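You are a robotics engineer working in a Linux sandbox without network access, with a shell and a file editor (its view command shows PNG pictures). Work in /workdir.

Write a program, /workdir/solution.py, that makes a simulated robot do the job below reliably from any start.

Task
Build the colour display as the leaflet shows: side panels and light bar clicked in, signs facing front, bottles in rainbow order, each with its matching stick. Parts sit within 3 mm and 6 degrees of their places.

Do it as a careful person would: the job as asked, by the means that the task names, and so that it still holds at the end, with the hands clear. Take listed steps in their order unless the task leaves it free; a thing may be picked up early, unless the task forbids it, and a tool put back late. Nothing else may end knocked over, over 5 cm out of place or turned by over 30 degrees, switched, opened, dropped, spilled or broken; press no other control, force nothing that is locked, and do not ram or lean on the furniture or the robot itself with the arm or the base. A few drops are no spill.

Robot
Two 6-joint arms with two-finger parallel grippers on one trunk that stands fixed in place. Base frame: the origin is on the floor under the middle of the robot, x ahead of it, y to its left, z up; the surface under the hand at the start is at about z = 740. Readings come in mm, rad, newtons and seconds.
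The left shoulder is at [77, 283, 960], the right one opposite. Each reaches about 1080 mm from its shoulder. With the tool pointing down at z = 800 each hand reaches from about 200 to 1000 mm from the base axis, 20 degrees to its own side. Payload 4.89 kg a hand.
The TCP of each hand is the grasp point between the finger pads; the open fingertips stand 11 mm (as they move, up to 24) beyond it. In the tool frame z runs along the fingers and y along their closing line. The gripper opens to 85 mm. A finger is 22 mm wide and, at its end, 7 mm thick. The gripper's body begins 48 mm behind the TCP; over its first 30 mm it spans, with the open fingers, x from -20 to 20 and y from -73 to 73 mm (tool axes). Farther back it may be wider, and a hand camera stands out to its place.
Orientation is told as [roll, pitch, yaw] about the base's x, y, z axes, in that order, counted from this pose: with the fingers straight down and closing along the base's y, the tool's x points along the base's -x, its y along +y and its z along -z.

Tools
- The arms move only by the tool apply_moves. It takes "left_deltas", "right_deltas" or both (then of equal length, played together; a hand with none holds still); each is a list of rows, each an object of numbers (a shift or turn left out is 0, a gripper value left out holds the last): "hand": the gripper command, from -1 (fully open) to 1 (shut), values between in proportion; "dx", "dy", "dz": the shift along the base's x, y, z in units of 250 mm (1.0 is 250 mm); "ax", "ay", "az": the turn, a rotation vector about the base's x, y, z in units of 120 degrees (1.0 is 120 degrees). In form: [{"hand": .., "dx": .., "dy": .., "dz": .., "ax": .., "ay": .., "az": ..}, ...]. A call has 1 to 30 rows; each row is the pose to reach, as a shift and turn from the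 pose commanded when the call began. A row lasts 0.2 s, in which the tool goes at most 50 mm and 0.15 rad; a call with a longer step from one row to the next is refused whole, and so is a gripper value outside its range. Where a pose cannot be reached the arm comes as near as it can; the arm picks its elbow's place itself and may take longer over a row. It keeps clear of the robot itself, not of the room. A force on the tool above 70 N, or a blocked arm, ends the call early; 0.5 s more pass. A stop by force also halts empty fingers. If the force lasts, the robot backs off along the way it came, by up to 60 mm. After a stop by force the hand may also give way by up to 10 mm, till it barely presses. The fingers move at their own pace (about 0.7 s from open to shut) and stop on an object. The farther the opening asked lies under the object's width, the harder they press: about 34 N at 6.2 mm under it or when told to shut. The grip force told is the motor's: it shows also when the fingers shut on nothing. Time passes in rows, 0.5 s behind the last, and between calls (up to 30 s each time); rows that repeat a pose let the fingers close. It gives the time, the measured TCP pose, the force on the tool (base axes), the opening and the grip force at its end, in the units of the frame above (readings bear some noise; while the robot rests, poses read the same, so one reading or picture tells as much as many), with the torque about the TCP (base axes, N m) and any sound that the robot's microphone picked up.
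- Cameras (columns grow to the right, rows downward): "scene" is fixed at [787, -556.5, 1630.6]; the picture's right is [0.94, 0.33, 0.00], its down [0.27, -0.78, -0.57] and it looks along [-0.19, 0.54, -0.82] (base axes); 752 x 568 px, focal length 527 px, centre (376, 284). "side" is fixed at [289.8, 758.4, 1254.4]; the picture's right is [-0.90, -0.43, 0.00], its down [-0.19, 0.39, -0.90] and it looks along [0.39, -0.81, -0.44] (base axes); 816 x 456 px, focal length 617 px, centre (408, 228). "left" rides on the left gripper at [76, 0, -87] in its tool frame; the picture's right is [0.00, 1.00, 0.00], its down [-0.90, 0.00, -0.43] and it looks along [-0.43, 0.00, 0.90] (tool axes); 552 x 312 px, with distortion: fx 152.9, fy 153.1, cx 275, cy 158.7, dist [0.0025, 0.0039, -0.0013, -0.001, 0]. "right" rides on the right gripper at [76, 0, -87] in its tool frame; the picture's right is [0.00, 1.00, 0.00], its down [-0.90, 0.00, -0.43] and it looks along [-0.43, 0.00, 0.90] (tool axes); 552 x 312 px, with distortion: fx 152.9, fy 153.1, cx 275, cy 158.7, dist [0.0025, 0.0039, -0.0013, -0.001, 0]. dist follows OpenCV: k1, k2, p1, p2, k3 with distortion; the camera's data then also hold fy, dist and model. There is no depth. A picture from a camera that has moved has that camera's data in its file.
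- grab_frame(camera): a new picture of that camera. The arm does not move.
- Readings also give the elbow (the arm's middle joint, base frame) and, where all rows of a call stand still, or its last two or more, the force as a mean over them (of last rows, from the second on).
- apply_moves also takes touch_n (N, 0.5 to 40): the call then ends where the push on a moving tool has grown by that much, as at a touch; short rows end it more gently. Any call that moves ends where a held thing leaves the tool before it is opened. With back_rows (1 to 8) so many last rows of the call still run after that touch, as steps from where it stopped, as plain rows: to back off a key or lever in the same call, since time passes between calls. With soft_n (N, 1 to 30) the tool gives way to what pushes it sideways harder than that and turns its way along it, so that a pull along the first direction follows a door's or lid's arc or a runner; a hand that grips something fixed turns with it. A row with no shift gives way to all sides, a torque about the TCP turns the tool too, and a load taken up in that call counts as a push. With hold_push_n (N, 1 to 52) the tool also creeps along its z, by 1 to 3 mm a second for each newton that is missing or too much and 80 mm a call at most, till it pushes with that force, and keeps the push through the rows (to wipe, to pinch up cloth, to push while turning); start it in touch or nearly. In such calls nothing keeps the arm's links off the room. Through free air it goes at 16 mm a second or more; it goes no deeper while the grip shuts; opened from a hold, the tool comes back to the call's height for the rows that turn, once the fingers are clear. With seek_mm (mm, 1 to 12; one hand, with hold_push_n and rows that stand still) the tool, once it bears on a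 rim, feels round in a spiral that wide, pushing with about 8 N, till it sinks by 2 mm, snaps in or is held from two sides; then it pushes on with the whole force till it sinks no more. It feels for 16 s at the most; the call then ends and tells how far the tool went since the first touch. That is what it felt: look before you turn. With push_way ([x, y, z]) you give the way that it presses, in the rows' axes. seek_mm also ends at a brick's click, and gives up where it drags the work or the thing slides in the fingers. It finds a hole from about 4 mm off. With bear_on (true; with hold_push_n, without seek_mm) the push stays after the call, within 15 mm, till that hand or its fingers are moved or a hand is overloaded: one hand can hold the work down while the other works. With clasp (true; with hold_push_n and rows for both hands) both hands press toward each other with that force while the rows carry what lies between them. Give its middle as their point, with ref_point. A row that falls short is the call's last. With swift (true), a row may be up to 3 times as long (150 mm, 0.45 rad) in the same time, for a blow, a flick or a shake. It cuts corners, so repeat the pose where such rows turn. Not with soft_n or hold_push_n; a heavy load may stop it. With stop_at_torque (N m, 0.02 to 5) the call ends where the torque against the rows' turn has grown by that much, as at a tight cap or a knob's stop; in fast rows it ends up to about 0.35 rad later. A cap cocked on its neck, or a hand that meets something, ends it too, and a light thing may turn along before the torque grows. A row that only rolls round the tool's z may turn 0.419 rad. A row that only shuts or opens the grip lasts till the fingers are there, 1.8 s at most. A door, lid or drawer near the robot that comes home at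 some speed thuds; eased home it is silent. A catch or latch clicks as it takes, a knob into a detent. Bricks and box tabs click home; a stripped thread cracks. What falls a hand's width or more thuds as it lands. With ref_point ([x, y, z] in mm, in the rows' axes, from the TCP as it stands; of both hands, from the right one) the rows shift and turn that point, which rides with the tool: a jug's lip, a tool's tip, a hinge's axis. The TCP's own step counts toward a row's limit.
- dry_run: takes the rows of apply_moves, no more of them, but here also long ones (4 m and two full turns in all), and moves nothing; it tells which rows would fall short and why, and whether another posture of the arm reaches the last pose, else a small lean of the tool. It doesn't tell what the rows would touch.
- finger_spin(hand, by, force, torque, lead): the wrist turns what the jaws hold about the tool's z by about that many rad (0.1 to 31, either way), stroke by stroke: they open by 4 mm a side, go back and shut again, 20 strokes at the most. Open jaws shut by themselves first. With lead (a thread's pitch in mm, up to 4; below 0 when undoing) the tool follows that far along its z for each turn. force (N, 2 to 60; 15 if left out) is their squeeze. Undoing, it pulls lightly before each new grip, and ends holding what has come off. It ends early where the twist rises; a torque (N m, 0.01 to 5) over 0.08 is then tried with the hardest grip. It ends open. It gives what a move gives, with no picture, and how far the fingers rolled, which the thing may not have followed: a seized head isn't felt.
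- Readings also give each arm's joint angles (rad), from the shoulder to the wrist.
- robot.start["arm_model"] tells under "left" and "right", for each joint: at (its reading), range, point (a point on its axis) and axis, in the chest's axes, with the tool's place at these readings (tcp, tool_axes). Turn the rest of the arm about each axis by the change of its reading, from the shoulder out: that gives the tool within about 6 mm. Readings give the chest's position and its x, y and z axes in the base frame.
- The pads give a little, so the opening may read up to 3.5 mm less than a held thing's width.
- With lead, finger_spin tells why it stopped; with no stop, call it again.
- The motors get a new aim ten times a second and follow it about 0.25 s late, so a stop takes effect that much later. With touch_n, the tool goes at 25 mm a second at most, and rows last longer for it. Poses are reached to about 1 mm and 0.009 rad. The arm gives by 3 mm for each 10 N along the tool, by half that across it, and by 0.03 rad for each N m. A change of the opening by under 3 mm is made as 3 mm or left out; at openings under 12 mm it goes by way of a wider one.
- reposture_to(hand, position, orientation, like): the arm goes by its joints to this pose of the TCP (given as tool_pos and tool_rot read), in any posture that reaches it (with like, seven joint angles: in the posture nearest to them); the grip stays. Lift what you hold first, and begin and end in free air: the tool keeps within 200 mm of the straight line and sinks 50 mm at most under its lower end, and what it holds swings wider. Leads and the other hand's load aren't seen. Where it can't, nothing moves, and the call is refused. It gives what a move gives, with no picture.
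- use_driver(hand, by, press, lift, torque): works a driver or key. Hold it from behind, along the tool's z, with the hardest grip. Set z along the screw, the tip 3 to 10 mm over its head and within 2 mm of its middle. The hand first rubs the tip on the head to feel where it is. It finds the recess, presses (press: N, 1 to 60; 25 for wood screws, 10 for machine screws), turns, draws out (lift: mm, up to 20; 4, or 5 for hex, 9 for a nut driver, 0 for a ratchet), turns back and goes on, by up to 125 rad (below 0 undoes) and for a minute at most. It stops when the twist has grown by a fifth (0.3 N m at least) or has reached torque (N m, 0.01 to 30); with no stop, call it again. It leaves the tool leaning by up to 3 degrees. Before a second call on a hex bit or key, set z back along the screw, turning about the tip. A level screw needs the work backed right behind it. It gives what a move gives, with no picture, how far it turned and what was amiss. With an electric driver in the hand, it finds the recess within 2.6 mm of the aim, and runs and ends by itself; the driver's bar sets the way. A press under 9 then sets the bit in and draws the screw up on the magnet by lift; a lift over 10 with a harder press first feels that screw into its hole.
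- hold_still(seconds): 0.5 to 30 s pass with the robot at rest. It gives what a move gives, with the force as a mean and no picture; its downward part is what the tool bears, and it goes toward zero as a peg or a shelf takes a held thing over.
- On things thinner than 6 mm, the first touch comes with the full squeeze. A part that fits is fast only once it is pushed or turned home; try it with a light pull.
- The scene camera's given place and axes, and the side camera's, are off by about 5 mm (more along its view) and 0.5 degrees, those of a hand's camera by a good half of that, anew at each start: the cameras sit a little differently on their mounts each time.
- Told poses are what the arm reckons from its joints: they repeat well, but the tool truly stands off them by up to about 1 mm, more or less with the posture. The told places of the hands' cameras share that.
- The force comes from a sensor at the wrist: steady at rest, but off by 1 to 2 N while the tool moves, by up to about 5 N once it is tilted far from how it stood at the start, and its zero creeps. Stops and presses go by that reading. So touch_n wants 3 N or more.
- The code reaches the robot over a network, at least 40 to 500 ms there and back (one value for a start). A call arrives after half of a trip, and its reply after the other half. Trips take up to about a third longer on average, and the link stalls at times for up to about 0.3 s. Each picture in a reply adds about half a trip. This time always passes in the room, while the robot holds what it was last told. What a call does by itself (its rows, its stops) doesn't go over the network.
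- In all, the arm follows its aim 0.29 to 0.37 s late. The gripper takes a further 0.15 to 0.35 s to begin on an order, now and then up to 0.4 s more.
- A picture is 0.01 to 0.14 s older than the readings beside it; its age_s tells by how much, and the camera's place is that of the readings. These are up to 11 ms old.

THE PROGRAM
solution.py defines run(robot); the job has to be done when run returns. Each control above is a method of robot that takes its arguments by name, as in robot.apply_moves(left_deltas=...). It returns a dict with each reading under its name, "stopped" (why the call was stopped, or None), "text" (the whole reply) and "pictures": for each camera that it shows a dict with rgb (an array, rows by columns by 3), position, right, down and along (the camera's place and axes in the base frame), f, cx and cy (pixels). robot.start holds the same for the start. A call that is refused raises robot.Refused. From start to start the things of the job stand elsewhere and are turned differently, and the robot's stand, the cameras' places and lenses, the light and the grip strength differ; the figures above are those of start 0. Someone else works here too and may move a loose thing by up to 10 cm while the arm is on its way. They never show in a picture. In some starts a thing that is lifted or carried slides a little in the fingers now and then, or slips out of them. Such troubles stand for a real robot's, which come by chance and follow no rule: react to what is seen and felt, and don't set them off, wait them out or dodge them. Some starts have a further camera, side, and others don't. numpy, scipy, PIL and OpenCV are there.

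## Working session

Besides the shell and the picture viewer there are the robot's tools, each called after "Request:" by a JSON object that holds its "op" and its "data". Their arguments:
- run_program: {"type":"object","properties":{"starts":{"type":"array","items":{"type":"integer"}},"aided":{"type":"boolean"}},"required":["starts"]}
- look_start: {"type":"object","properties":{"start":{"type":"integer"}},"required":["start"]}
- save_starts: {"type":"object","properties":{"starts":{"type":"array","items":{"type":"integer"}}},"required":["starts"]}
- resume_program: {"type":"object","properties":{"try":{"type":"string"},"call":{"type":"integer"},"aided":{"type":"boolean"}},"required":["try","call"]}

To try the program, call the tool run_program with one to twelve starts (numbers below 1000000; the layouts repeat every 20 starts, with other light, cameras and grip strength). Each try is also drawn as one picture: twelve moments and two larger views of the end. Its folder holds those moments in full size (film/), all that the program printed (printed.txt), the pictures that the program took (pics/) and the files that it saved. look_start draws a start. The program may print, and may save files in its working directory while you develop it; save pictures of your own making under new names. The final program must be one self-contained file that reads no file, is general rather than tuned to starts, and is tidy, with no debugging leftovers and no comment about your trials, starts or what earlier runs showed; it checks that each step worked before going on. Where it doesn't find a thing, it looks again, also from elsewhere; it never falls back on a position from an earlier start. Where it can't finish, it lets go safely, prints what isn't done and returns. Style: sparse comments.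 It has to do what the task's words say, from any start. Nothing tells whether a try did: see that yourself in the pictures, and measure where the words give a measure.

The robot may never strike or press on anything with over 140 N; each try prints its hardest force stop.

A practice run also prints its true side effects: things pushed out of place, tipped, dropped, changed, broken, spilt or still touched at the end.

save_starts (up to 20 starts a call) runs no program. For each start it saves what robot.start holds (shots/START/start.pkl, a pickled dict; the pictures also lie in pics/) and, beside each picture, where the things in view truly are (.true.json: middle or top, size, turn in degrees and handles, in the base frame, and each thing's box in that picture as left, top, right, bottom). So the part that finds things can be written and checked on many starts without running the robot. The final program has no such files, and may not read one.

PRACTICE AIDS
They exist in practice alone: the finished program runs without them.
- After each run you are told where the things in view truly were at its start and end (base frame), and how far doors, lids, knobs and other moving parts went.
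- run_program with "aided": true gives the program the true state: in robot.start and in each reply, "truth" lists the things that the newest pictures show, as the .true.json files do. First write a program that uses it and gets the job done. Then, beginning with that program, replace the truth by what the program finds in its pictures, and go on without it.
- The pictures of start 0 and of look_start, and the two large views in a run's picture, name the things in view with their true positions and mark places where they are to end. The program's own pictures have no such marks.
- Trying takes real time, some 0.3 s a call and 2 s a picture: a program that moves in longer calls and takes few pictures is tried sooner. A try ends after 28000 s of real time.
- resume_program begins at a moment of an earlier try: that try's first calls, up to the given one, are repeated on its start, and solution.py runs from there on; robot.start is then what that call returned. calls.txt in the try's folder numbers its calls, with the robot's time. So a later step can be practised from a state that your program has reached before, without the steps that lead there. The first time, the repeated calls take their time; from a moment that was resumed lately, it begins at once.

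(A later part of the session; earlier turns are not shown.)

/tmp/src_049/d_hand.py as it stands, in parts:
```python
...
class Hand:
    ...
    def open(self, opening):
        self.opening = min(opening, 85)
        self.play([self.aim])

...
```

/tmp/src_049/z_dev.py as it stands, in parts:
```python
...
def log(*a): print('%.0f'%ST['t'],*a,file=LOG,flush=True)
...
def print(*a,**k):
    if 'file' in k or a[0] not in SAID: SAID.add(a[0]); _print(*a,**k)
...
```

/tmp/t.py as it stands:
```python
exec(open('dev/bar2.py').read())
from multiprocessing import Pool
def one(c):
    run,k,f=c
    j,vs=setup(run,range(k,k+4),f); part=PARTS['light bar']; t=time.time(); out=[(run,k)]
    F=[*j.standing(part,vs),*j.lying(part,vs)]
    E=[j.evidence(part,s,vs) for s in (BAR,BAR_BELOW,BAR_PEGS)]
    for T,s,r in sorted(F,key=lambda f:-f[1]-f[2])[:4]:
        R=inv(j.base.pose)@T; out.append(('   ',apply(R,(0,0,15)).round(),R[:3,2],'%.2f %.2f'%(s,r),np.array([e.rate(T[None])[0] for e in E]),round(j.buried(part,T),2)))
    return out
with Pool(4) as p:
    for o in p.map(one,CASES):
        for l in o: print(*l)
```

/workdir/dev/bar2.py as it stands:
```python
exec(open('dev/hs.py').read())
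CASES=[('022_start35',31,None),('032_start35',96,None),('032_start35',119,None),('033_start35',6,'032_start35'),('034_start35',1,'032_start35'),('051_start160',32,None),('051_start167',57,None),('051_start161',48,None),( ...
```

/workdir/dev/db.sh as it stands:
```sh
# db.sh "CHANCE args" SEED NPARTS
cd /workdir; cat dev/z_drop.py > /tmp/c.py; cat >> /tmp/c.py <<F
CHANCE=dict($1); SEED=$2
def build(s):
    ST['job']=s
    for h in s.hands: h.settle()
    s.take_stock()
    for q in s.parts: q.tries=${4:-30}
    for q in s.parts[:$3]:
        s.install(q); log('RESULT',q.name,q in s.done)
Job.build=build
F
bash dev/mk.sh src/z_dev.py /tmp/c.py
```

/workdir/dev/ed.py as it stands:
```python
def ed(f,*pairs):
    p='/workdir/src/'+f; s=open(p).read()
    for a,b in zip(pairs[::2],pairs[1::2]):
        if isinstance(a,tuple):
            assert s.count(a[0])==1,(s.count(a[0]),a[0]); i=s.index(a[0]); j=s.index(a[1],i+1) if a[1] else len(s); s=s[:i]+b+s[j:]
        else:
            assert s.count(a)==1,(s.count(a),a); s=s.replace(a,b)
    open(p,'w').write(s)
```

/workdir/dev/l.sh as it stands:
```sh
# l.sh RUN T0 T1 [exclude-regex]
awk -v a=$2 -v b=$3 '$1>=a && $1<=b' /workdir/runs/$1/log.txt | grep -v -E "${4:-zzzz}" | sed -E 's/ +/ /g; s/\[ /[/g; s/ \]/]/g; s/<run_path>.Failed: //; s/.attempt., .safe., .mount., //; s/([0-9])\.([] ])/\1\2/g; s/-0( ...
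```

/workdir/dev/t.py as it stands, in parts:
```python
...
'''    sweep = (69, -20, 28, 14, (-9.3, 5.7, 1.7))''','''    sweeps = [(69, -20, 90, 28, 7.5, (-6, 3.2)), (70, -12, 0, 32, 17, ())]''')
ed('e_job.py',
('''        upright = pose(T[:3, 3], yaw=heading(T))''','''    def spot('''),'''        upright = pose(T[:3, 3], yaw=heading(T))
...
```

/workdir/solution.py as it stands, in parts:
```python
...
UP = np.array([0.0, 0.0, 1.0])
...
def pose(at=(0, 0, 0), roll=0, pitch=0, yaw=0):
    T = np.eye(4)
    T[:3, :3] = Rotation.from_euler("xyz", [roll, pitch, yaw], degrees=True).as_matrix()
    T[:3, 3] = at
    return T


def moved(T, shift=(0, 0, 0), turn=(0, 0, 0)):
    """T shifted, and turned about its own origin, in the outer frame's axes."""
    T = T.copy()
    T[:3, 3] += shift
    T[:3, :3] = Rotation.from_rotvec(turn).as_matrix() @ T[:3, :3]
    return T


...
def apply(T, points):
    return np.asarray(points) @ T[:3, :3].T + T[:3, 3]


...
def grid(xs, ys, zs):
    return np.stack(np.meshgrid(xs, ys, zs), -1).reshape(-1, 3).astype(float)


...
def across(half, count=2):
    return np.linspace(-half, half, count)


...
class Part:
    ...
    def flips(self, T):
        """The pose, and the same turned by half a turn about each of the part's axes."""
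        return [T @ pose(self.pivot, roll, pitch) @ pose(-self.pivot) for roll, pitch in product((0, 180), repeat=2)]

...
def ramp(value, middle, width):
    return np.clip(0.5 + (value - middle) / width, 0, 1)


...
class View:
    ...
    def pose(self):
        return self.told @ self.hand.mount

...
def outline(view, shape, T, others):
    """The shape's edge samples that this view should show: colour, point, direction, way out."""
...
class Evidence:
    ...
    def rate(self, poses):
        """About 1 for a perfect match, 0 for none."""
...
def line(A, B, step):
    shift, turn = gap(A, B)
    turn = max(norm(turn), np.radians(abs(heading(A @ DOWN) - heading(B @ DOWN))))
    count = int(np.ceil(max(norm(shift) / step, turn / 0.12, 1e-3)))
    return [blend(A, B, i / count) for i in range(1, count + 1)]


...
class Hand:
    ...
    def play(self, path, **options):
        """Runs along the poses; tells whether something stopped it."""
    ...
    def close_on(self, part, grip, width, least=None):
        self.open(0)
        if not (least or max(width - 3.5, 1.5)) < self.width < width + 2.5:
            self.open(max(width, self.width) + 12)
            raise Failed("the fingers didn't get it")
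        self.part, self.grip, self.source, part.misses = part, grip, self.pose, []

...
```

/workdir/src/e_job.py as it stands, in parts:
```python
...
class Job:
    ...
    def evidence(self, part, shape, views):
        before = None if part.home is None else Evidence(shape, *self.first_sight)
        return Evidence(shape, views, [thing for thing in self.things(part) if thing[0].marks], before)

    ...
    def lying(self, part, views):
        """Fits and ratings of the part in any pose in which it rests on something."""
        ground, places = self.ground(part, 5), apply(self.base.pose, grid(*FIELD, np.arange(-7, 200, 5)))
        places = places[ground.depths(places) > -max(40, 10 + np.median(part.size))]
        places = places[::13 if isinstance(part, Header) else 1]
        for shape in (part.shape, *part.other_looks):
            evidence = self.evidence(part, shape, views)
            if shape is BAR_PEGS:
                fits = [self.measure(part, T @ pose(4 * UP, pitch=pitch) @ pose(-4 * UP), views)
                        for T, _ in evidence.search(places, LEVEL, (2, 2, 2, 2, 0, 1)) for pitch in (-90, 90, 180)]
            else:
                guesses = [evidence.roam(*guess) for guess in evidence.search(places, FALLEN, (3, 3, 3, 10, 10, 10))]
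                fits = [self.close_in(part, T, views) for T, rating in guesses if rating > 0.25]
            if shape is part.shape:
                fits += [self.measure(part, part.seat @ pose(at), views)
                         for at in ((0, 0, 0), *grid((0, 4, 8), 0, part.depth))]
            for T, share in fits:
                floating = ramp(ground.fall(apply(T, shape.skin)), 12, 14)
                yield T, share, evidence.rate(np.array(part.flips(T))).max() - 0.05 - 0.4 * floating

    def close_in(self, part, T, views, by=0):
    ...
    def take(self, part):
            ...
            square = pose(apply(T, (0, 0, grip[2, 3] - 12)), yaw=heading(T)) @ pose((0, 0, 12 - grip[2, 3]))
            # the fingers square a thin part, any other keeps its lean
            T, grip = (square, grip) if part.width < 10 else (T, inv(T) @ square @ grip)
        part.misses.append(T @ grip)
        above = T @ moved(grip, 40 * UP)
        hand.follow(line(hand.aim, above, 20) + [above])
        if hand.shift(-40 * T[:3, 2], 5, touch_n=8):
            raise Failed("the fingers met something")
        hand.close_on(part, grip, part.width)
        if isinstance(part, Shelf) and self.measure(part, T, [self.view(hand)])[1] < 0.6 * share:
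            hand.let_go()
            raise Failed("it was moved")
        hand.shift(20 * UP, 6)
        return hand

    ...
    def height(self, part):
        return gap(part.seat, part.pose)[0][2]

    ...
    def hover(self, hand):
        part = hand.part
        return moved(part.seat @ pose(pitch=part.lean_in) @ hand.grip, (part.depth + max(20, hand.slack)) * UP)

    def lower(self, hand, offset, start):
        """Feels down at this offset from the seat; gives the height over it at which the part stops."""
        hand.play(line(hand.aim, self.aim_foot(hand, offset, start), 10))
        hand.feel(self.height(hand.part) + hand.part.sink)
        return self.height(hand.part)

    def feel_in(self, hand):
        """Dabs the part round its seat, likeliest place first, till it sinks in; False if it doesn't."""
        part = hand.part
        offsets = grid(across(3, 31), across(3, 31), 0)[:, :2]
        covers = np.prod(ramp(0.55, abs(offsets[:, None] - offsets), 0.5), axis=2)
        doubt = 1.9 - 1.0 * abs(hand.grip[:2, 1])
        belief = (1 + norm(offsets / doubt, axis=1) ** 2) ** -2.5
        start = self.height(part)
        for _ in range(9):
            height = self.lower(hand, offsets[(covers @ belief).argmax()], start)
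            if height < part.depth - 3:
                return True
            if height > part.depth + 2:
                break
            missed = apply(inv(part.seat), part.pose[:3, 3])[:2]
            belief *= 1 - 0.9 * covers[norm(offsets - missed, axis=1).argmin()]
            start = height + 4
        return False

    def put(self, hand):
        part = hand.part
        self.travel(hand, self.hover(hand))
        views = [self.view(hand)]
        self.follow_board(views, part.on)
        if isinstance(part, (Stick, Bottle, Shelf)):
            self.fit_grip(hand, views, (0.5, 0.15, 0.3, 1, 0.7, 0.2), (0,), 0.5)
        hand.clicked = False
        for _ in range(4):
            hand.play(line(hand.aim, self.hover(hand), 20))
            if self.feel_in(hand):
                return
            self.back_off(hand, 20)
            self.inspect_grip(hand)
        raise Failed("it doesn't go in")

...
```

```bash
cd /workdir; sed -i 's/R\[:3,2\],/R[:3,2],R[:3,1],sum(len(g[1]) for v in vs for g in outline(v,BAR,T,j.things(part))),/; s/p.map(one,CASES)/p.map(one,[CASES[i] for i in (0,2,3)])/' /tmp/t.py; time OMP_NUM_THREADS=1 python3 /tmp/t.py
```

```text
022_start35 31
    [  11. -235.   17.] [0.21 0.02 0.98] [ 0.06  1.   -0.03] 437 0.58 0.40 [ 0.01  0.45 -0.01] 0.0
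    [  12. -220.   16.] [ 0.25 -0.    0.97] [ 0.06  1.   -0.01] 427 0.54 0.42 [-0.    0.47  0.  ] 0.02
    [  23. -174.   -3.] [-0.65 -0.08  0.76] [0.   0.99 0.1 ] 266 0.63 0.29 [-0.01  0.1   0.  ] 0.58
    [ 198. -118.   18.] [ 0. -0.  1.] [0.16 0.99 0.  ] 108 0.32 0.31 [0.17 0.   0.  ] 0.0
032_start35 119
    [ 109. -152.   65.] [-0.75 -0.43 -0.51] [-0.66  0.46  0.59] 34 0.87 0.44 [0.36 0.01 0.  ] 0.0
    [-44. -65.  25.] [-1.   -0.04  0.01] [-0.04  1.    0.  ] 380 0.58 0.34 [0.31 0.43 0.25] 0.0
    [-43. -65.  24.] [-1.   -0.02 -0.01] [ 0.02 -1.    0.01] 372 0.49 0.30 [0.34 0.42 0.35] 0.02
    [-43. -67.  17.] [0.03 0.   1.  ] [-0.03  1.   -0.  ] 333 0.33 0.39 [0.34 0.21 0.08] 0.27
033_start35 6
    [ 158. -176.   65.] [-0.52 -0.16 -0.84] [ 0.84 -0.28 -0.47] 49 0.80 0.62 [0.57 0.11 0.  ] 0.0
    [  -2. -141.   25.] [0.96 0.3  0.01] [-0.3   0.96 -0.  ] 496 0.56 0.85 [0.24 0.09 0.9 ] 0.0
    [  -2. -141.   25.] [0.96 0.3  0.01] [ 0.3  -0.96  0.  ] 496 0.56 0.85 [0.24 0.09 0.9 ] 0.0
    [  -2. -141.   25.] [0.95 0.3  0.01] [ 0.3  -0.95  0.  ] 496 0.56 0.84 [0.24 0.09 0.89] 0.0
real	0m55.423s
user	1m42.587s
sys	0m0.870s
```

```bash
cd /workdir; python3 - <<'F'
import glob,re,collections
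D=collections.defaultdict(list)
for f in glob.glob('runs/0[2-5]*/log.txt'):
    for l in open(f):
        m=re.match(r'\d+\s+GRIP \w+ (.*?) ([\d.]+) \[',l)
        if m: D[m[1].split()[-1] if 'sign' not in m[1] else m[1]].append(float(m[2]))
for k,v in D.items(): print(k,sorted(collections.Counter(round(x*2)/2 for x in v).items()))
F
```

```text
header sign [(4.0, 75), (4.5, 2), (5.0, 3)]
panel [(6.0, 112), (53.0, 1), (54.0, 12), (54.5, 4)]
bar [(15.0, 1), (15.5, 1), (16.0, 5), (18.0, 57), (18.5, 2), (19.0, 1)]
shelf [(14.0, 8), (56.0, 66), (56.5, 1)]
bottle [(14.5, 8), (15.0, 216), (15.5, 22), (25.0, 3), (25.5, 6)]
stick [(8.0, 8), (8.5, 1), (14.0, 236)]
front sign [(4.0, 54), (4.5, 6), (5.0, 2), (25.5, 3), (28.0, 11)]
```

```bash
cd /workdir; grep -H -E "GRIP .* light bar 1[56]" runs/*/log.txt | sed -E 's/ +/ /g' | cut -c1-150; bash dev/l.sh 051_start161 370 455 'NOREACH|tester|fit |search' | cut -c1-150;  bash dev/l.sh 051_start165 236 375 'NOREACH|tester|fit |search' | cut -c1-150 | head -40
```

```text
runs/020_start3/log.txt:388 GRIP right light bar 16.1 [-10.4 -0.2 23.7 77.1 89.8 76.9] [-16.5 -44.9 14.9 90.2 0.2 -90.1] 
runs/020_start9/log.txt:1077 GRIP right light bar 16.1 [ 12.9 -182.4 28.4 105.6 -89.4 -92.9] [14.9 84.9 15.2 89.9 -0. 90.2] 
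runs/033_start35/log.txt:404 GRIP right light bar 16.0 [ 0.9 -141.7 35.4 -179.2 -5. -162.8] [ 0.3 40.2 -7.2 179.8 -0.6 -90. ] 
runs/033_start35/log.txt:582 GRIP right light bar 15.6 [ -4.3 -142.2 34.8 178.3 4.7 16.4] [ 0.8 34.6 3.4 179.8 -1.7 90. ] 
runs/033_start35/log.txt:615 GRIP left light bar 16.0 [-111. -13.7 125.5 89.2 0.1 179.6] [ 0. 0. 29.4 0. 0. -90. ] 
runs/051_start160/log.txt:378 GRIP right light bar 16.1 [ -17.3 -124.9 24.3 59.6 -89.4 124.3] [ 9.3 49.9 14.7 89.9 -0.1 90.5] 
370 SPOT light bar True [-25 -82.3 8.7 -1 6.9 -0.8] 
407 GRIP right light bar 18.0 [-23 -82.8 8.8 -0.4 0 -1] [0 -0.1 29.4 0 -0.4 90] 
408 RECOVERED light bar 
416 DAB light bar [0 0] [-0.2 0.4 9.8 0 -0.1 0.1] [0.2 0.1 -0.3] 
419 DAB light bar [0 -0.6] [0.4 0.1 10.4 0.1 -0.1 0] [0.1 1.5 -1.2] 
433 HELD light bar [0.2 0 30.3 0 0 89.8] 
433 INSPECT light bar [0.2 0 30.3 0 0 89.8] 
439 DAB light bar [0 0] [-0.1 0.7 4 0.1 0.1 0] [-0.9 2.6 0.9] 
439 LETGO light bar [-0.1 0.7 4 0.1 0.1 0] [-0.9 2.6 0.9] 
448 STOP right [-0.2 -0.9 1.5] [0.35 -0.35 11.95]
450 SAYS right heard: snap
450 PRESS 50 [-14.1 -7 50.2] [736.7 -49.9 805]
453 CHECK light bar True [0.1 -0.4 0 0.3 0 0] 
453 RESULT light bar True
453 MOUNT shelf [132.1 0.3 0 0 -0.2 0.1]
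236 SPOT light bar True [40.2 -273.5 11.9 -0.1 0.1 -176.4] 
280 GRIP right light bar 18.0 [37.1 -275.3 13.4 0.5 8.3 3.9] [0 0 29.4 0 0 90] 
281 RECOVERED light bar 
291 DAB light bar [0 0] [0.4 -0.1 11.1 0.2 0.1 0.2] [-2 -0.7 1.3] 
305 HELD light bar [-0.2 -0.2 29.8 0.1 -0.5 90] 
305 INSPECT light bar [-0.2 -0.2 29.8 0.1 -0.5 90] 
311 DAB light bar [0 0] [0.1 -0.1 9.7 0.1 0.2 0.2] [-0.2 -1.1 0.6] 
314 DAB light bar [0 1] [0.4 1.2 10 0.1 0.2 0.2] [-0.7 -0.4 0.6] 
327 HELD light bar [0 -0.5 29.8 0.3 -1.1 90.2] 
327 INSPECT light bar [0 -0.5 29.8 0.3 -1.1 90.2] 
333 DAB light bar [0 0] [0.5 -0.2 10.1 0 -0.2 -0.1] [-0.6 0.3 0.1] 
347 HELD light bar [-0.2 -0.4 30.2 0.4 -0.9 90.3] 
347 INSPECT light bar [-0.2 -0.4 30.2 0.4 -0.9 90.3] 
352 DAB light bar [0 0] [0.5 -0.3 9.6 -0.1 0.2 -0.1] [-0.5 -0.5 0.6] 
355 DAB light bar [0 0.6] [0 0.7 9.3 -0.1 0.2 -0.1] [0 -0.2 0.1] 
358 DAB light bar [-0.2 -0.6] [-0.4 -0.5 9.3 0 0.2 -0.1] [-0.9 -1.6 1.6] 
360 DAB light bar [0.2 -1.2] [0 -1.7 3.9 0 0.2 -0.1] [-1.2 0.1 -1] 
360 LETGO light bar [0 -1.7 3.9 0 0.2 -0.1] [-1.2 0.1 -1] 
369 STOP right [-0.9 -0.7 -0.4] [-0.2 0.35 11.64]
372 SAYS right heard: snap
372 PRESS 50 [-13.6 -7.5 49.7] [637 -49.3 804.4]
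374 CHECK light bar True [-0.1 -0.2 0 -0.1 -0.2 0] 
374 RESULT light bar True
374 MOUNT shelf [131.7 -0.5 -0.5 0 0 0]
```

```bash
cd /workdir; cat > /tmp/e.py <<'F'
import sys; sys.path.insert(0,'dev')
from ed import ed
ed('e_job.py','''                yield T, share, evidence.rate(np.array(part.flips(T))).max() - 0.05 - 0.4 * floating
''','''                shown = sum(len(group[1]) for view in views for group in outline(view, shape, T, []))
                rating = evidence.rate(np.array(part.flips(T))).max() - 0.05 - 0.4 * floating
                yield T, share * min(1, shown / 100), rating
''','''        hand.close_on(part, grip, part.width)
        if isinstance(part, Shelf)''','''        hand.close_on(part, grip, part.width, part.width - 1.5)
        if isinstance(part, Shelf)''',
('    def feel_in(self, hand):','    def put('),'''    def feel_in(self, hand, leeway):
        """Dabs the part round its seat, likeliest place first, till it sinks in; False if it doesn't.

        A part that touches early, by no more than the leeway, is taken to hang lower in the fingers.
        """
        part = hand.part
        offsets = grid(across(3, 31), across(3, 31), 0)[:, :2]
        covers = np.prod(ramp(0.55, abs(offsets[:, None] - offsets), 0.5), axis=2)
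        doubt = 1.9 - 1.0 * abs(hand.grip[:2, 1])
        belief = (1 + norm(offsets / doubt, axis=1) ** 2) ** -2.5
        start = self.height(part)
        for _ in range(9):
            early = self.lower(hand, offsets[(covers @ belief).argmax()], start) - part.depth
            if not -3 <= early <= leeway:
                return early < 0
            if early > 2:
                hand.grip, part.pose = moved(hand.grip, early * UP), moved(part.pose, -early * UP)
            missed = apply(inv(part.seat), part.pose[:3, 3])[:2]
            belief *= 1 - 0.9 * covers[norm(offsets - missed, axis=1).argmin()]
            start = self.height(part) + 4
        return False

''','''        for _ in range(4):
            hand.play(line(hand.aim, self.hover(hand), 20))
            if self.feel_in(hand):''','''        for leeway in (2, 4, 4, 16, 16):
            hand.play(line(hand.aim, self.hover(hand), 20))
            if self.feel_in(hand, leeway):''')
F
python3 /tmp/e.py; bash dev/db.sh "Bar=3" 12 3; sed -i 's/for q in s.parts\[:3\]:/for q in s.parts[:3]:/' solution.py
```

```text
1867 solution.py
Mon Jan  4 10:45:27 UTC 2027
```

Request:
{"op": "run_program", "data": {"starts": [168,169,170,172,173,175], "aided": true}}

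```text
start 168: the program ran to its end; ended at 694 s after 246 calls; force stops 0; side effects: none; picture: runs/052_start168/film.png
truly, at the start (base frame, mm): upper display shelf middle [732.0, -65.0, 756.0], turned -93.0 degrees; header sign middle [745.0, -378.0, 809.0], turned -90.0 degrees; red tester bottle middle [607.0, 110.0, 784.0], turned -115.0 degrees; orange tester bottle middle [542.0, 190.0, 784.0], turned -78.0 degrees; yellow tester bottle middle [607.0, 165.0, 784.0], turned -91.0 degrees; red tester stick middle [530.0, -433.0, 788.0], turned -90.0 degrees; orange tester stick middle [580.0, -364.0, 788.0], turned -90.0 degrees; yellow tester stick middle [530.0, -295.0, 788.0], turned -90.0 degrees; green tester bottle middle [542.0, 245.0, 784.0], turned -104.0 degrees; blue tester bottle middle [607.0, 220.0, 784.0], turned -67.0 degrees; purple tester bottle middle [542.0, 85.0, 784.0], turned -80.0 degrees; pink tester bottle middle [542.0, 135.0, 784.0], turned -93.0 degrees; green tester stick middle [530.0, -387.0, 788.0], turned -90.0 degrees; blue tester stick middle [580.0, -318.0, 788.0], turned -90.0 degrees; purple tester stick middle [580.0, -410.0, 788.0], turned -90.0 degrees; pink tester stick middle [530.0, -341.0, 788.0], turned -90.0 degrees
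truly, at the end (base frame, mm): upper display shelf middle [732.0, -65.0, 756.0], turned -93.0 degrees; header sign middle [745.0, -378.0, 809.0], turned -90.0 degrees; red tester bottle middle [607.0, 110.0, 784.0], turned -115.0 degrees; orange tester bottle middle [542.0, 190.0, 784.0], turned -78.0 degrees; yellow tester bottle middle [607.0, 165.0, 784.0], turned -91.0 degrees; red tester stick middle [531.0, -433.0, 788.0], turned -90.0 degrees; orange tester stick middle [581.0, -364.0, 788.0], turned -90.0 degrees; yellow tester stick middle [531.0, -295.0, 788.0], turned -90.0 degrees; green tester bottle middle [542.0, 245.0, 784.0], turned -104.0 degrees; blue tester bottle middle [607.0, 220.0, 784.0], turned -67.0 degrees; purple tester bottle middle [542.0, 85.0, 784.0], turned -80.0 degrees; pink tester bottle middle [542.0, 135.0, 784.0], turned -93.0 degrees; green tester stick middle [531.0, -387.0, 788.0], turned -90.0 degrees; blue tester stick middle [581.0, -318.0, 788.0], turned -90.0 degrees; purple tester stick middle [581.0, -410.0, 788.0], turned -90.0 degrees; pink tester stick middle [531.0, -341.0, 788.0], turned -90.0 degrees
light bar: dropped
Not done: shelf, header sign, red bottle, orange bottle, yellow bottle, red stick, orange stick, yellow stick, green bottle, blue bottle, purple bottle, pink bottle, green stick, blue stick, purple stick, pink stick, front sign

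start 169: the program ran to its end; ended at 980 s after 330 calls; force stops 0; side effects: none; picture: runs/052_start169/film.png
truly, at the start (base frame, mm): upper display shelf middle [829.0, -150.0, 756.0], turned -90.0 degrees; header sign middle [845.0, -428.0, 809.0], turned -90.0 degrees; red tester bottle middle [707.0, 60.0, 784.0], turned -115.0 degrees; orange tester bottle middle [642.0, 140.0, 784.0], turned -78.0 degrees; yellow tester bottle middle [707.0, 115.0, 784.0], turned -91.0 degrees; red tester stick middle [630.0, -483.0, 788.0], turned -90.0 degrees; orange tester stick middle [680.0, -414.0, 788.0], turned -90.0 degrees; yellow tester stick middle [630.0, -345.0, 788.0], turned -90.0 degrees; green tester bottle middle [642.0, 195.0, 784.0], turned -104.0 degrees; blue tester bottle middle [707.0, 170.0, 784.0], turned -67.0 degrees; purple tester bottle middle [642.0, 35.0, 784.0], turned -80.0 degrees; pink tester bottle middle [642.0, 85.0, 784.0], turned -93.0 degrees; green tester stick middle [630.0, -437.0, 788.0], turned -90.0 degrees; blue tester stick middle [680.0, -368.0, 788.0], turned -90.0 degrees; purple tester stick middle [680.0, -460.0, 788.0], turned -90.0 degrees; pink tester stick middle [630.0, -391.0, 788.0], turned -90.0 degrees
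truly, at the end (base frame, mm): upper display shelf middle [829.0, -150.0, 756.0], turned -90.0 degrees; header sign middle [845.0, -428.0, 809.0], turned -90.0 degrees; red tester bottle middle [707.0, 60.0, 784.0], turned -115.0 degrees; orange tester bottle middle [642.0, 140.0, 784.0], turned -78.0 degrees; yellow tester bottle middle [707.0, 115.0, 784.0], turned -91.0 degrees; red tester stick middle [631.0, -483.0, 788.0], turned -90.0 degrees; orange tester stick middle [681.0, -414.0, 788.0], turned -90.0 degrees; yellow tester stick middle [631.0, -345.0, 788.0], turned -90.0 degrees; green tester bottle middle [642.0, 195.0, 784.0], turned -104.0 degrees; blue tester bottle middle [707.0, 170.0, 784.0], turned -67.0 degrees; purple tester bottle middle [642.0, 35.0, 784.0], turned -80.0 degrees; pink tester bottle middle [642.0, 85.0, 784.0], turned -93.0 degrees; green tester stick middle [631.0, -437.0, 788.0], turned -90.0 degrees; blue tester stick middle [681.0, -368.0, 788.0], turned -90.0 degrees; purple tester stick middle [681.0, -460.0, 788.0], turned -90.0 degrees; pink tester stick middle [631.0, -391.0, 788.0], turned -90.0 degrees
light bar: dropped
light bar: it is out of reach
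Not done: shelf, header sign, red bottle, orange bottle, yellow bottle, red stick, orange stick, yellow stick, green bottle, blue bottle, purple bottle, pink bottle, green stick, blue stick, purple stick, pink stick, front sign

start 170: the program ran to its end; ended at 867 s after 345 calls; force stops 0; side effects: none; picture: runs/052_start170/film.png
truly, at the start (base frame, mm): upper display shelf middle [729.0, -100.0, 756.0], turned -90.0 degrees; header sign middle [745.0, -378.0, 809.0], turned -90.0 degrees; red tester bottle middle [607.0, 110.0, 784.0], turned -115.0 degrees; orange tester bottle middle [542.0, 190.0, 784.0], turned -78.0 degrees; yellow tester bottle middle [607.0, 165.0, 784.0], turned -91.0 degrees; red tester stick middle [531.0, -433.0, 788.0], turned -90.0 degrees; orange tester stick middle [580.0, -364.0, 788.0], turned -90.0 degrees; yellow tester stick middle [530.0, -295.0, 788.0], turned -90.0 degrees; green tester bottle middle [542.0, 245.0, 784.0], turned -104.0 degrees; blue tester bottle middle [607.0, 220.0, 784.0], turned -67.0 degrees; purple tester bottle middle [542.0, 85.0, 784.0], turned -80.0 degrees; pink tester bottle middle [542.0, 135.0, 784.0], turned -93.0 degrees; green tester stick middle [530.0, -387.0, 788.0], turned -90.0 degrees; blue tester stick middle [580.0, -318.0, 788.0], turned -90.0 degrees; purple tester stick middle [580.0, -410.0, 788.0], turned -90.0 degrees; pink tester stick middle [530.0, -341.0, 788.0], turned -90.0 degrees
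truly, at the end (base frame, mm): upper display shelf middle [729.0, -100.0, 756.0], turned -90.0 degrees; header sign middle [745.0, -378.0, 809.0], turned -90.0 degrees; red tester bottle middle [607.0, 110.0, 784.0], turned -115.0 degrees; orange tester bottle middle [542.0, 190.0, 784.0], turned -78.0 degrees; yellow tester bottle middle [607.0, 165.0, 784.0], turned -91.0 degrees; red tester stick middle [531.0, -433.0, 788.0], turned -90.0 degrees; orange tester stick middle [581.0, -364.0, 788.0], turned -90.0 degrees; yellow tester stick middle [531.0, -295.0, 788.0], turned -90.0 degrees; green tester bottle middle [542.0, 245.0, 784.0], turned -104.0 degrees; blue tester bottle middle [607.0, 220.0, 784.0], turned -67.0 degrees; purple tester bottle middle [542.0, 85.0, 784.0], turned -80.0 degrees; pink tester bottle middle [542.0, 135.0, 784.0], turned -93.0 degrees; green tester stick middle [531.0, -387.0, 788.0], turned -90.0 degrees; blue tester stick middle [581.0, -318.0, 788.0], turned -90.0 degrees; purple tester stick middle [581.0, -410.0, 788.0], turned -90.0 degrees; pink tester stick middle [531.0, -341.0, 788.0], turned -90.0 degrees
light bar: dropped
Not done: shelf, header sign, red bottle, orange bottle, yellow bottle, red stick, orange stick, yellow stick, green bottle, blue bottle, purple bottle, pink bottle, green stick, blue stick, purple stick, pink stick, front sign

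start 172: the program ran to its end; ended at 778 s after 284 calls; force stops 0; side effects: none; picture: runs/052_start172/film.png
truly, at the start (base frame, mm): upper display shelf middle [829.0, -100.0, 756.0], turned -90.0 degrees; header sign middle [845.0, -378.0, 809.0], turned -90.0 degrees; red tester bottle middle [707.0, 110.0, 784.0], turned -115.0 degrees; orange tester bottle middle [642.0, 190.0, 784.0], turned -78.0 degrees; yellow tester bottle middle [707.0, 165.0, 784.0], turned -91.0 degrees; red tester stick middle [631.0, -433.0, 788.0], turned -90.0 degrees; orange tester stick middle [680.0, -364.0, 788.0], turned -90.0 degrees; yellow tester stick middle [630.0, -295.0, 788.0], turned -90.0 degrees; green tester bottle middle [642.0, 245.0, 784.0], turned -104.0 degrees; blue tester bottle middle [707.0, 220.0, 784.0], turned -67.0 degrees; purple tester bottle middle [642.0, 85.0, 784.0], turned -80.0 degrees; pink tester bottle middle [642.0, 135.0, 784.0], turned -93.0 degrees; green tester stick middle [630.0, -387.0, 788.0], turned -90.0 degrees; blue tester stick middle [680.0, -318.0, 788.0], turned -90.0 degrees; purple tester stick middle [680.0, -410.0, 788.0], turned -90.0 degrees; pink tester stick middle [630.0, -341.0, 788.0], turned -90.0 degrees
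truly, at the end (base frame, mm): upper display shelf middle [829.0, -100.0, 756.0], turned -90.0 degrees; header sign middle [845.0, -378.0, 809.0], turned -90.0 degrees; red tester bottle middle [707.0, 110.0, 784.0], turned -115.0 degrees; orange tester bottle middle [642.0, 190.0, 784.0], turned -78.0 degrees; yellow tester bottle middle [707.0, 165.0, 784.0], turned -91.0 degrees; red tester stick middle [631.0, -433.0, 788.0], turned -90.0 degrees; orange tester stick middle [681.0, -364.0, 788.0], turned -90.0 degrees; yellow tester stick middle [631.0, -295.0, 788.0], turned -90.0 degrees; green tester bottle middle [642.0, 245.0, 784.0], turned -104.0 degrees; blue tester bottle middle [707.0, 220.0, 784.0], turned -67.0 degrees; purple tester bottle middle [642.0, 85.0, 784.0], turned -80.0 degrees; pink tester bottle middle [642.0, 135.0, 784.0], turned -93.0 degrees; green tester stick middle [631.0, -387.0, 788.0], turned -90.0 degrees; blue tester stick middle [681.0, -318.0, 788.0], turned -90.0 degrees; purple tester stick middle [681.0, -410.0, 788.0], turned -90.0 degrees; pink tester stick middle [631.0, -341.0, 788.0], turned -90.0 degrees
light bar: dropped
light bar: the fingers didn't get it
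Not done: shelf, header sign, red bottle, orange bottle, yellow bottle, red stick, orange stick, yellow stick, green bottle, blue bottle, purple bottle, pink bottle, green stick, blue stick, purple stick, pink stick, front sign

start 173: the program ran to its end; ended at 763 s after 242 calls; force stops 0; side effects: none; picture: runs/052_start173/film.png
truly, at the start (base frame, mm): upper display shelf middle [773.0, 60.0, 756.0], turned 91.0 degrees; header sign middle [795.0, -278.0, 809.0], turned -90.0 degrees; red tester bottle middle [657.0, 210.0, 784.0], turned -115.0 degrees; orange tester bottle middle [592.0, 290.0, 784.0], turned -78.0 degrees; yellow tester bottle middle [657.0, 265.0, 784.0], turned -91.0 degrees; red tester stick middle [580.0, -333.0, 788.0], turned -90.0 degrees; orange tester stick middle [630.0, -264.0, 788.0], turned -90.0 degrees; yellow tester stick middle [580.0, -195.0, 788.0], turned -90.0 degrees; green tester bottle middle [592.0, 345.0, 784.0], turned -104.0 degrees; blue tester bottle middle [657.0, 320.0, 784.0], turned -67.0 degrees; purple tester bottle middle [592.0, 185.0, 784.0], turned -80.0 degrees; pink tester bottle middle [592.0, 235.0, 784.0], turned -93.0 degrees; green tester stick middle [580.0, -287.0, 788.0], turned -90.0 degrees; blue tester stick middle [630.0, -218.0, 788.0], turned -90.0 degrees; purple tester stick middle [630.0, -310.0, 788.0], turned -90.0 degrees; pink tester stick middle [580.0, -241.0, 788.0], turned -90.0 degrees
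truly, at the end (base frame, mm): upper display shelf middle [773.0, 60.0, 756.0], turned 91.0 degrees; header sign middle [795.0, -278.0, 809.0], turned -90.0 degrees; red tester bottle middle [657.0, 210.0, 784.0], turned -115.0 degrees; orange tester bottle middle [592.0, 290.0, 784.0], turned -78.0 degrees; yellow tester bottle middle [657.0, 265.0, 784.0], turned -91.0 degrees; red tester stick middle [581.0, -333.0, 788.0], turned -90.0 degrees; orange tester stick middle [631.0, -264.0, 788.0], turned -90.0 degrees; yellow tester stick middle [581.0, -195.0, 788.0], turned -90.0 degrees; green tester bottle middle [592.0, 345.0, 784.0], turned -104.0 degrees; blue tester bottle middle [657.0, 320.0, 784.0], turned -67.0 degrees; purple tester bottle middle [592.0, 185.0, 784.0], turned -80.0 degrees; pink tester bottle middle [592.0, 235.0, 784.0], turned -93.0 degrees; green tester stick middle [581.0, -287.0, 788.0], turned -90.0 degrees; blue tester stick middle [631.0, -218.0, 788.0], turned -90.0 degrees; purple tester stick middle [631.0, -310.0, 788.0], turned -90.0 degrees; pink tester stick middle [581.0, -241.0, 788.0], turned -90.0 degrees
light bar: dropped
light bar: the fingers didn't get it
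Not done: light bar, shelf, header sign, red bottle, orange bottle, yellow bottle, red stick, orange stick, yellow stick, green bottle, blue bottle, purple bottle, pink bottle, green stick, blue stick, purple stick, pink stick, front sign

start 175: the program ran to its end; ended at 834 s after 289 calls; force stops 0; side effects: none; picture: runs/052_start175/film.png
truly, at the start (base frame, mm): upper display shelf middle [779.0, 0.0, 756.0], turned -90.0 degrees; header sign middle [795.0, -278.0, 809.0], turned -90.0 degrees; red tester bottle middle [657.0, 210.0, 784.0], turned -115.0 degrees; orange tester bottle middle [592.0, 290.0, 784.0], turned -78.0 degrees; yellow tester bottle middle [657.0, 265.0, 784.0], turned -91.0 degrees; red tester stick middle [580.0, -333.0, 788.0], turned -90.0 degrees; orange tester stick middle [630.0, -264.0, 788.0], turned -90.0 degrees; yellow tester stick middle [580.0, -195.0, 788.0], turned -90.0 degrees; green tester bottle middle [592.0, 345.0, 784.0], turned -104.0 degrees; blue tester bottle middle [657.0, 320.0, 784.0], turned -67.0 degrees; purple tester bottle middle [592.0, 185.0, 784.0], turned -80.0 degrees; pink tester bottle middle [592.0, 235.0, 784.0], turned -93.0 degrees; green tester stick middle [580.0, -287.0, 788.0], turned -90.0 degrees; blue tester stick middle [630.0, -218.0, 788.0], turned -90.0 degrees; purple tester stick middle [630.0, -310.0, 788.0], turned -90.0 degrees; pink tester stick middle [580.0, -241.0, 788.0], turned -90.0 degrees
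truly, at the end (base frame, mm): upper display shelf middle [779.0, 0.0, 756.0], turned -90.0 degrees; header sign middle [795.0, -278.0, 809.0], turned -90.0 degrees; red tester bottle middle [657.0, 210.0, 784.0], turned -115.0 degrees; orange tester bottle middle [592.0, 290.0, 784.0], turned -78.0 degrees; yellow tester bottle middle [657.0, 265.0, 784.0], turned -91.0 degrees; red tester stick middle [581.0, -333.0, 788.0], turned -90.0 degrees; orange tester stick middle [630.0, -264.0, 788.0], turned -90.0 degrees; yellow tester stick middle [581.0, -195.0, 788.0], turned -90.0 degrees; green tester bottle middle [592.0, 345.0, 784.0], turned -104.0 degrees; blue tester bottle middle [657.0, 320.0, 784.0], turned -67.0 degrees; purple tester bottle middle [592.0, 185.0, 784.0], turned -80.0 degrees; pink tester bottle middle [592.0, 235.0, 784.0], turned -93.0 degrees; green tester stick middle [581.0, -287.0, 788.0], turned -90.0 degrees; blue tester stick middle [630.0, -218.0, 788.0], turned -90.0 degrees; purple tester stick middle [631.0, -310.0, 788.0], turned -90.0 degrees; pink tester stick middle [581.0, -241.0, 788.0], turned -90.0 degrees
light bar: dropped
light bar: the fingers didn't get it
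light bar: the fingers met something
Not done: shelf, header sign, red bottle, orange bottle, yellow bottle, red stick, orange stick, yellow stick, green bottle, blue bottle, purple bottle, pink bottle, green stick, blue stick, purple stick, pink stick, front sign
```

```bash
cd /workdir; for r in 168 169 170 172 173 175; do echo == $r; bash dev/l.sh 052_start$r 190 2000 'NOREACH|tester|fit |search|MOUNT|SEEK|HELD|dropped|panel|OFF|PRESS|LETGO|STOP|CHECK|DROP' | cut -c1-150; done
```

```text
== 168
207 SAYS left heard: snap
234 GRIP right light bar 17.9 [42.4 -277.4 2.9 -0.1 -0.2 -0.1] [0.1 0 29.4 0.2 -0.1 90] 
263 SPOT light bar True [-0.7 -0.9 25 159 -89.4 21.2] 
310 WAYS right [-0.9 -0.9 24.8 151.5 -89.6 28.7] 424 58 w14 a0.0 [611 -151 789 0 0 -90] [509 -15 839 45 0 -11] [464 15 838 -45 0 -11]
332 GRIP right light bar 16.0 [-0.9 -0.9 24.8 151.5 -89.6 28.7] [15.2 50.5 15.1 90.2 -0.1 90] 
352 GRIP left light bar 18.3 [-136.5 95.8 69.2 -0.1 -45 -101.5] [0 0 29.4 0 0 90] 
380 INSPECT light bar [0.2 -0.3 30 0.1 0.5 90] 
380 RECOVERED light bar 
415 SPOT light bar True [46.2 -2.7 40 -179.7 0.2 179.5] 
462 WAYS right [46.2 -2.6 39.6 -179.8 0.3 179.5] 1856 133 w18 a0.0 [643 -91 789 0 0 90] [510 -15 839 45 0 -11] [464 15 838 -45 0 -11]
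488 GRIP right light bar 17.9 [46.2 -2.6 39.6 -179.8 0.3 179.5] [-0.5 12.7 -1.4 -179.9 0.3 90.1] 
512 GRIP left light bar 16.4 [-99.3 88.1 90.4 -179.8 -44.9 79] [14 -38 15 90 0 90] 
546 GRIP right light bar 17.9 [-131.4 107.1 68.5 0.3 -44.8 101.1] [0 0 29.4 0 0 -90] 
584 INSPECT light bar [0.3 0.6 29.5 0 0.5 -90.1] 
584 RECOVERED light bar 
593 SAYS right heard: thud
615 SPOT light bar True [-1 -151.2 10.3 6.1 4.1 -0.4] 
660 GRIP right light bar 17.9 [1.1 -151.2 9.6 6 -2.3 -1.1] [0 0 29.4 0 0 90] 
662 RECOVERED light bar 
672 DAB light bar [0 0] [0 0.3 5.6 0.2 -0.1 -0.3] [-0.3 0.6 -0.5] 
675 DAB light bar [0 -0.8] [0 -0.7 8.2 -0.1 0 -0.1] [-0.7 0.5 -0.3] 
678 DAB light bar [0 1.2] [0.6 0.1 4.2 -0.2 0 -0.1] [-0.8 -1 0.3] 
690 SAYS right heard: snap
693 RESULT light bar True
693 END {}
693 CPU 172.142572371
== 169
223 SAYS left heard: snap
252 GRIP right light bar 18.1 [42.6 -277.8 3.1 -0.2 -0.6 -0.1] [0.1 0 29.4 0.6 -0.2 90] 
281 SPOT light bar True [-20.9 -141.8 24.7 136.3 -89.7 68.6] 
330 WAYS right [-20.7 -142.2 24.8 -25.9 -89.5 -128.9] 1070 53 w14 a0.0 [668 -240 789 0 0 -65] [560 -5 875 45 0 -11] [614 5 874 -45 0 -11]
353 GRIP right light bar 16.0 [-20.7 -142.2 24.8 -25.9 -89.5 -128.9] [15.1 -50.3 15.1 90 0 89.6] 
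374 GRIP left light bar 18.5 [-87.4 134.8 104.9 -0.4 -45.1 -100.9] [0 0 29.4 0 0 90] 
405 INSPECT light bar [0.3 -0.1 30.1 0.2 -0.6 90.3] 
405 RECOVERED light bar 
442 SPOT light bar True [-53.9 -107.2 40.4 -179.8 0.6 -162] 
489 WAYS right [-54.2 -107.7 39.8 -180 0.5 -162] 1772 129 w18 a0.0 [639 -246 789 0 0 -72] [560 -5 861 45 0 -11] [614 5 860 -45 0 -11]
516 GRIP right light bar 18.1 [-54.2 -107.7 39.8 -180 0.5 -162] [0.1 12.9 -1.3 -179.8 0.1 -90] 
536 GRIP left light bar 16.0 [-124.9 142.6 112.5 179.8 45 -101.8] [-14 -38 15 90 0 -90] 
608 TROUBLE it is out of reach ['mount', 'take', 'take_fallen', 'pass_over', 'bring', 'pass_over', 'take_over', 'follow', 'follow']
663 SPOT light bar True [-86.7 -66.9 18.9 21.7 -67.3 -178.6] 
711 WAYS right [-85.8 -66.7 19 18 -61.3 -174.2] 98 104 w14 a0.0 [632 -252 796 28 13 -57] [600 -20 855 45 0 -11] [574 20 842 -42 -17 -29]
739 GRIP right light bar 16.0 [-85.8 -66.7 19 18 -61.3 -174.2] [17 44.5 15.4 89.7 -0.3 114.6] 
759 GRIP left light bar 18.5 [-127.2 148.7 72.1 22.7 -40 -134.3] [0 0 29.4 0 0 90] 
791 INSPECT light bar [0.2 -0.1 30.6 0.1 0 90.1] 
791 RECOVERED light bar 
828 SPOT light bar True [-64.6 -69.9 24.7 -139.5 89.6 -157.4] 
876 WAYS right [-64.3 -69.8 25 64.1 89.9 45.8] 412 60 w14 a0.0 [663 -177 789 0 0 -108] [560 -5 875 45 0 -11] [613 5 874 -45 0 -11]
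901 GRIP right light bar 16.0 [-64.3 -69.8 25 64.1 89.9 45.8] [-15 50.2 15.5 89.9 0 -90.1] 
922 GRIP left light bar 18.5 [-87.5 134.9 105.3 0 45.2 78.5] [0 0 29.4 0 0 -90] 
953 INSPECT light bar [0.3 0.3 29.4 0 0.2 -89.8] 
953 RECOVERED light bar 
963 DAB light bar [0 0] [0.2 -0.7 3.8 0 -0.4 0] [-0.2 1.4 0.8] 
976 SAYS left heard: snap
980 RESULT light bar True
980 END {}
980 CPU 224.710816757
== 170
208 SAYS left heard: snap
232 GRIP right light bar 18.0 [42.5 -277.1 2.8 -0.3 -0.2 0] [0 -0.1 29.4 0.2 -0.3 90] 
256 SPOT light bar True [38.1 -271 16.8 0.4 0.1 -2] 
298 GRIP right light bar 18.0 [39.2 -270.2 11.9 -0.2 0 -2.2] [0 -0.1 29.4 0 -0.2 90] 
300 RECOVERED light bar 
326 SPOT light bar False [40.4 -83.2 35.2 0.3 0 -0.1] 
417 SPOT light bar True [31.7 0.4 39.5 -179.9 0 180] 
463 WAYS right [31.4 0.3 39.6 -180 0.3 -180] 1858 133 w18 a0.0 [629 -88 789 0 0 90] [510 -15 839 45 0 -11] [465 15 838 -45 0 -11]
488 GRIP right light bar 18.0 [31.4 0.3 39.6 -180 0.3 -180] [-0.8 12.6 -1.4 -180 -0.1 90.1] 
510 GRIP left light bar 16.5 [-99.8 87.7 90.1 -179.8 -45.2 78.9] [14 -38 15 90 0 90] 
536 GRIP right light bar 19.2 [-131.6 107.6 69.7 0.4 -45.1 101.2] [0 0 29.4 0 0 -90] 
566 INSPECT light bar [-0.4 0.9 26.5 0 -1.4 -89.8] 
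566 RECOVERED light bar 
594 SPOT light bar False [21.5 -214.8 86.6 -0.3 -0.1 0.1] 
684 SPOT light bar True [7.9 -253.7 31.7 -179.4 15.9 177.8] 
732 WAYS right [12.1 -254.1 33.2 -180 -0.8 -2.4] 884 164 w18 a0.0 [612 -286 784 -1 0 88] [538 -21 840 45 0 -11] [438 21 838 -45 0 -11]
749 GRIP right light bar 18.0 [12.1 -254.1 33.2 -180 -0.8 -2.4] [0.5 -68.3 1.5 180 0 -89.9] 
785 GRIP left light bar 16.5 [-127.5 94.2 89.3 -179.7 44.8 -101.2] [-14 38 15 90 0 -90] 
812 GRIP right light bar 18.0 [-131 106.7 69.3 0 45 -78.6] [0 0 29.4 0 0 90] 
845 INSPECT light bar [-0.1 -0.3 30.4 0 0.4 90.1] 
845 RECOVERED light bar 
853 DAB light bar [0 0] [0 -0.2 3.5 0.2 -0.2 0.1] [-1.1 0.6 0] 
864 SAYS right heard: snap
866 RESULT light bar True
866 END {}
866 CPU 293.005486125
== 172
191 SAYS left heard: snap
216 GRIP right light bar 18.0 [42 -277.6 2.9 -0.3 -0.6 -0.2] [0.1 -0.1 29.4 0.6 -0.3 90] 
241 SPOT light bar True [-17 -172.7 20.1 -57 -80.7 -95.3] 
286 WAYS right [-16.8 -173.6 20.2 -57.3 -80.6 -94.7] 1112 67 w14 a0.0 [666 -220 793 5 -15 -64] [561 -13 869 45 0 -11] [613 13 853 -43 16 5]
307 GRIP right light bar 16.0 [-16.8 -173.6 20.2 -57.3 -80.6 -94.7] [14.4 -56.4 15 89.7 -0.1 67.2] 
326 GRIP left light bar 18.0 [-87.6 93 83.8 -21.3 -40.7 -70.2] [0 0 29.4 0 0 90] 
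355 INSPECT light bar [-0.1 -0.6 28.4 0.1 0.1 90] 
355 RECOVERED light bar 
388 SPOT light bar True [-8.6 -47.8 17.7 0.2 0 179] 
432 GRIP right light bar 18.0 [-8.4 -47.7 17.4 -0.6 -0.1 -1.3] [0 -0.1 29.4 0.1 -0.6 90] 
433 RECOVERED light bar 
460 SPOT light bar True [28.1 -251.2 11.5 178.1 -88.2 -178.9] 
506 WAYS right [26.8 -251.4 11.2 -168.7 -88.7 167.8] 525 122 w22 a0.0 [714 -282 772 -1 0 89] [618 -18 836 45 0 -11] [555 18 840 -45 0 -11]
526 TROUBLE the fingers didn't get it ['mount', 'take', 'take_fallen', 'pinch', 'close_on']
546 SPOT light bar True [28.1 -251.1 10.4 -177.7 -88.5 176.8] 
591 WAYS right [27.2 -251.3 10.5 -176.5 -88.7 175.7] 539 125 w22 a0.0 [714 -276 772 -1 0 89] [622 -18 837 45 0 -11] [552 18 840 -45 0 -11]
611 TROUBLE the fingers didn't get it ['mount', 'take', 'take_fallen', 'pinch', 'close_on']
631 SPOT light bar True [28.4 -251.2 10.4 -178.2 -88.7 177.2] 
677 WAYS right [27.5 -250.9 10.5 -178.2 -89 177.2] 533 202 w14 a0.0 [710 -298 784 -1 30 88] [599 -25 867 45 0 -11] [575 25 844 -41 -21 -34]
701 GRIP right light bar 16.0 [27.5 -250.9 10.5 -178.2 -89 177.2] [22.5 51.2 14.6 90.1 0 119.9] 
723 GRIP left light bar 18.0 [-125.5 104.4 73.9 26.7 -37.9 -140.4] [0 0 29.4 0 0 90] 
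756 INSPECT light bar [0.1 0.8 28.9 0 0 90] 
756 RECOVERED light bar 
764 DAB light bar [0 0] [0 0.2 3.8 -0.1 -0.2 -0.2] [0.9 1 0.2] 
775 SAYS left heard: snap
778 RESULT light bar True
778 END {}
778 CPU 244.054619141
== 173
221 SAYS left heard: snap
251 GRIP right light bar 18.0 [42.4 -277 2.9 -0.3 -0.3 -0.1] [0.1 -0.1 29.4 0.3 -0.3 90] 
280 SPOT light bar True [33.1 -253.5 10.7 2.9 80.4 -178] 
328 WAYS right [32.9 -253.8 17.2 -115 89.4 64.4] 1077 123 w22 a0.0 [670 -178 781 0 0 89] [572 -18 838 45 0 -11] [503 18 841 -45 0 -12]
352 TROUBLE the fingers didn't get it ['mount', 'take', 'take_fallen', 'pinch', 'close_on']
375 SPOT light bar False [32.9 -253.9 17.2 -115 89.4 64.4] 
482 SPOT light bar True [17.9 -253.7 27 -179.8 0.2 179.4] 
533 WAYS right [18.3 -251.8 26.2 -179.7 0.1 -0.5] 987 162 w18 a0.0 [666 -183 778 0 0 90] [588 -22 841 45 0 -11] [487 22 838 -45 0 -12]
557 TROUBLE the fingers didn't get it ['mount', 'take', 'take_fallen', 'pinch', 'close_on']
580 SPOT light bar False [18.2 -251.7 26.3 -179.7 0.1 -0.6] 
686 SPOT light bar True [11 -253.7 26.8 179.7 0.2 178.6] 
737 WAYS right [11.2 -252 25.9 179.7 0.1 178.5] 577 159 w18 a0.0 [661 -183 778 0 0 89] [587 -22 841 45 0 -11] [487 22 838 -45 0 -12]
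760 TROUBLE the fingers didn't get it ['mount', 'take', 'take_fallen', 'pinch', 'close_on']
763 RESULT light bar False
763 END {}
763 CPU 483.301042978
== 175
221 SAYS left heard: snap
248 GRIP right light bar 17.9 [42.6 -277.3 2.8 -0.2 -0.4 -0.1] [0.1 0 29.4 0.4 -0.2 90] 
274 SPOT light bar True [-27 -85.2 8.3 -0.2 -0.1 -0.9] 
319 GRIP right light bar 17.9 [-26.8 -84.8 8.7 -0.2 -0.1 -1.1] [0 0 29.4 0.1 -0.2 90] 
321 RECOVERED light bar 
350 SPOT light bar False [1.3 -153.1 71.3 -0.1 -0.2 -0.2] 
446 SPOT light bar True [26.1 -167.8 20.8 -55.7 81 145.1] 
493 WAYS right [26.8 -167.7 21.6 -111.8 81 88.9] 1010 133 w22 a0.0 [636 -103 793 -3 0 110] [570 -22 840 45 0 -11] [503 22 837 -45 -6 -17]
519 TROUBLE the fingers didn't get it ['mount', 'take', 'take_fallen', 'pinch', 'close_on']
541 SPOT light bar True [25.4 -168.3 19.7 -35.5 77.4 165.9] 
588 WAYS right [27 -168.3 21.7 -112.8 81 88.1] 1020 148 w14 a0.0 [682 -228 781 -4 -15 112] [507 -10 842 45 0 -11] [566 10 835 -45 5 -6]
614 GRIP right light bar 16.4 [27 -168.3 21.7 -112.8 81 88.1] [-25.1 57.3 11.9 90 0.1 -96.8] 
636 GRIP left light bar 17.9 [-84.7 -10.2 66.1 6.5 44.5 88.2] [0 0 29.4 0 0 -90] 
663 INSPECT light bar [0.2 0.7 31.2 -0.1 -0.9 -90.1] 
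663 RECOVERED light bar 
698 SPOT light bar True [-32.7 -13 3.5 0 -0.1 -0.3] 
742 TROUBLE the fingers met something ['mount', 'take']
763 SPOT light bar True [-33.4 -12.1 7.1 -0.2 0.1 -0.7] 
808 GRIP right light bar 17.9 [-33.1 -13 8.6 0 -0.2 -0.7] [0.1 0 29.4 0.2 0 90] 
810 RECOVERED light bar 
818 DAB light bar [0 0] [0 -0.2 4.1 -0.1 -0.1 -0.1] [-0.1 0.7 0.9] 
831 SAYS right heard: snap
833 RESULT light bar True
833 END {}
833 CPU 402.977107566
```

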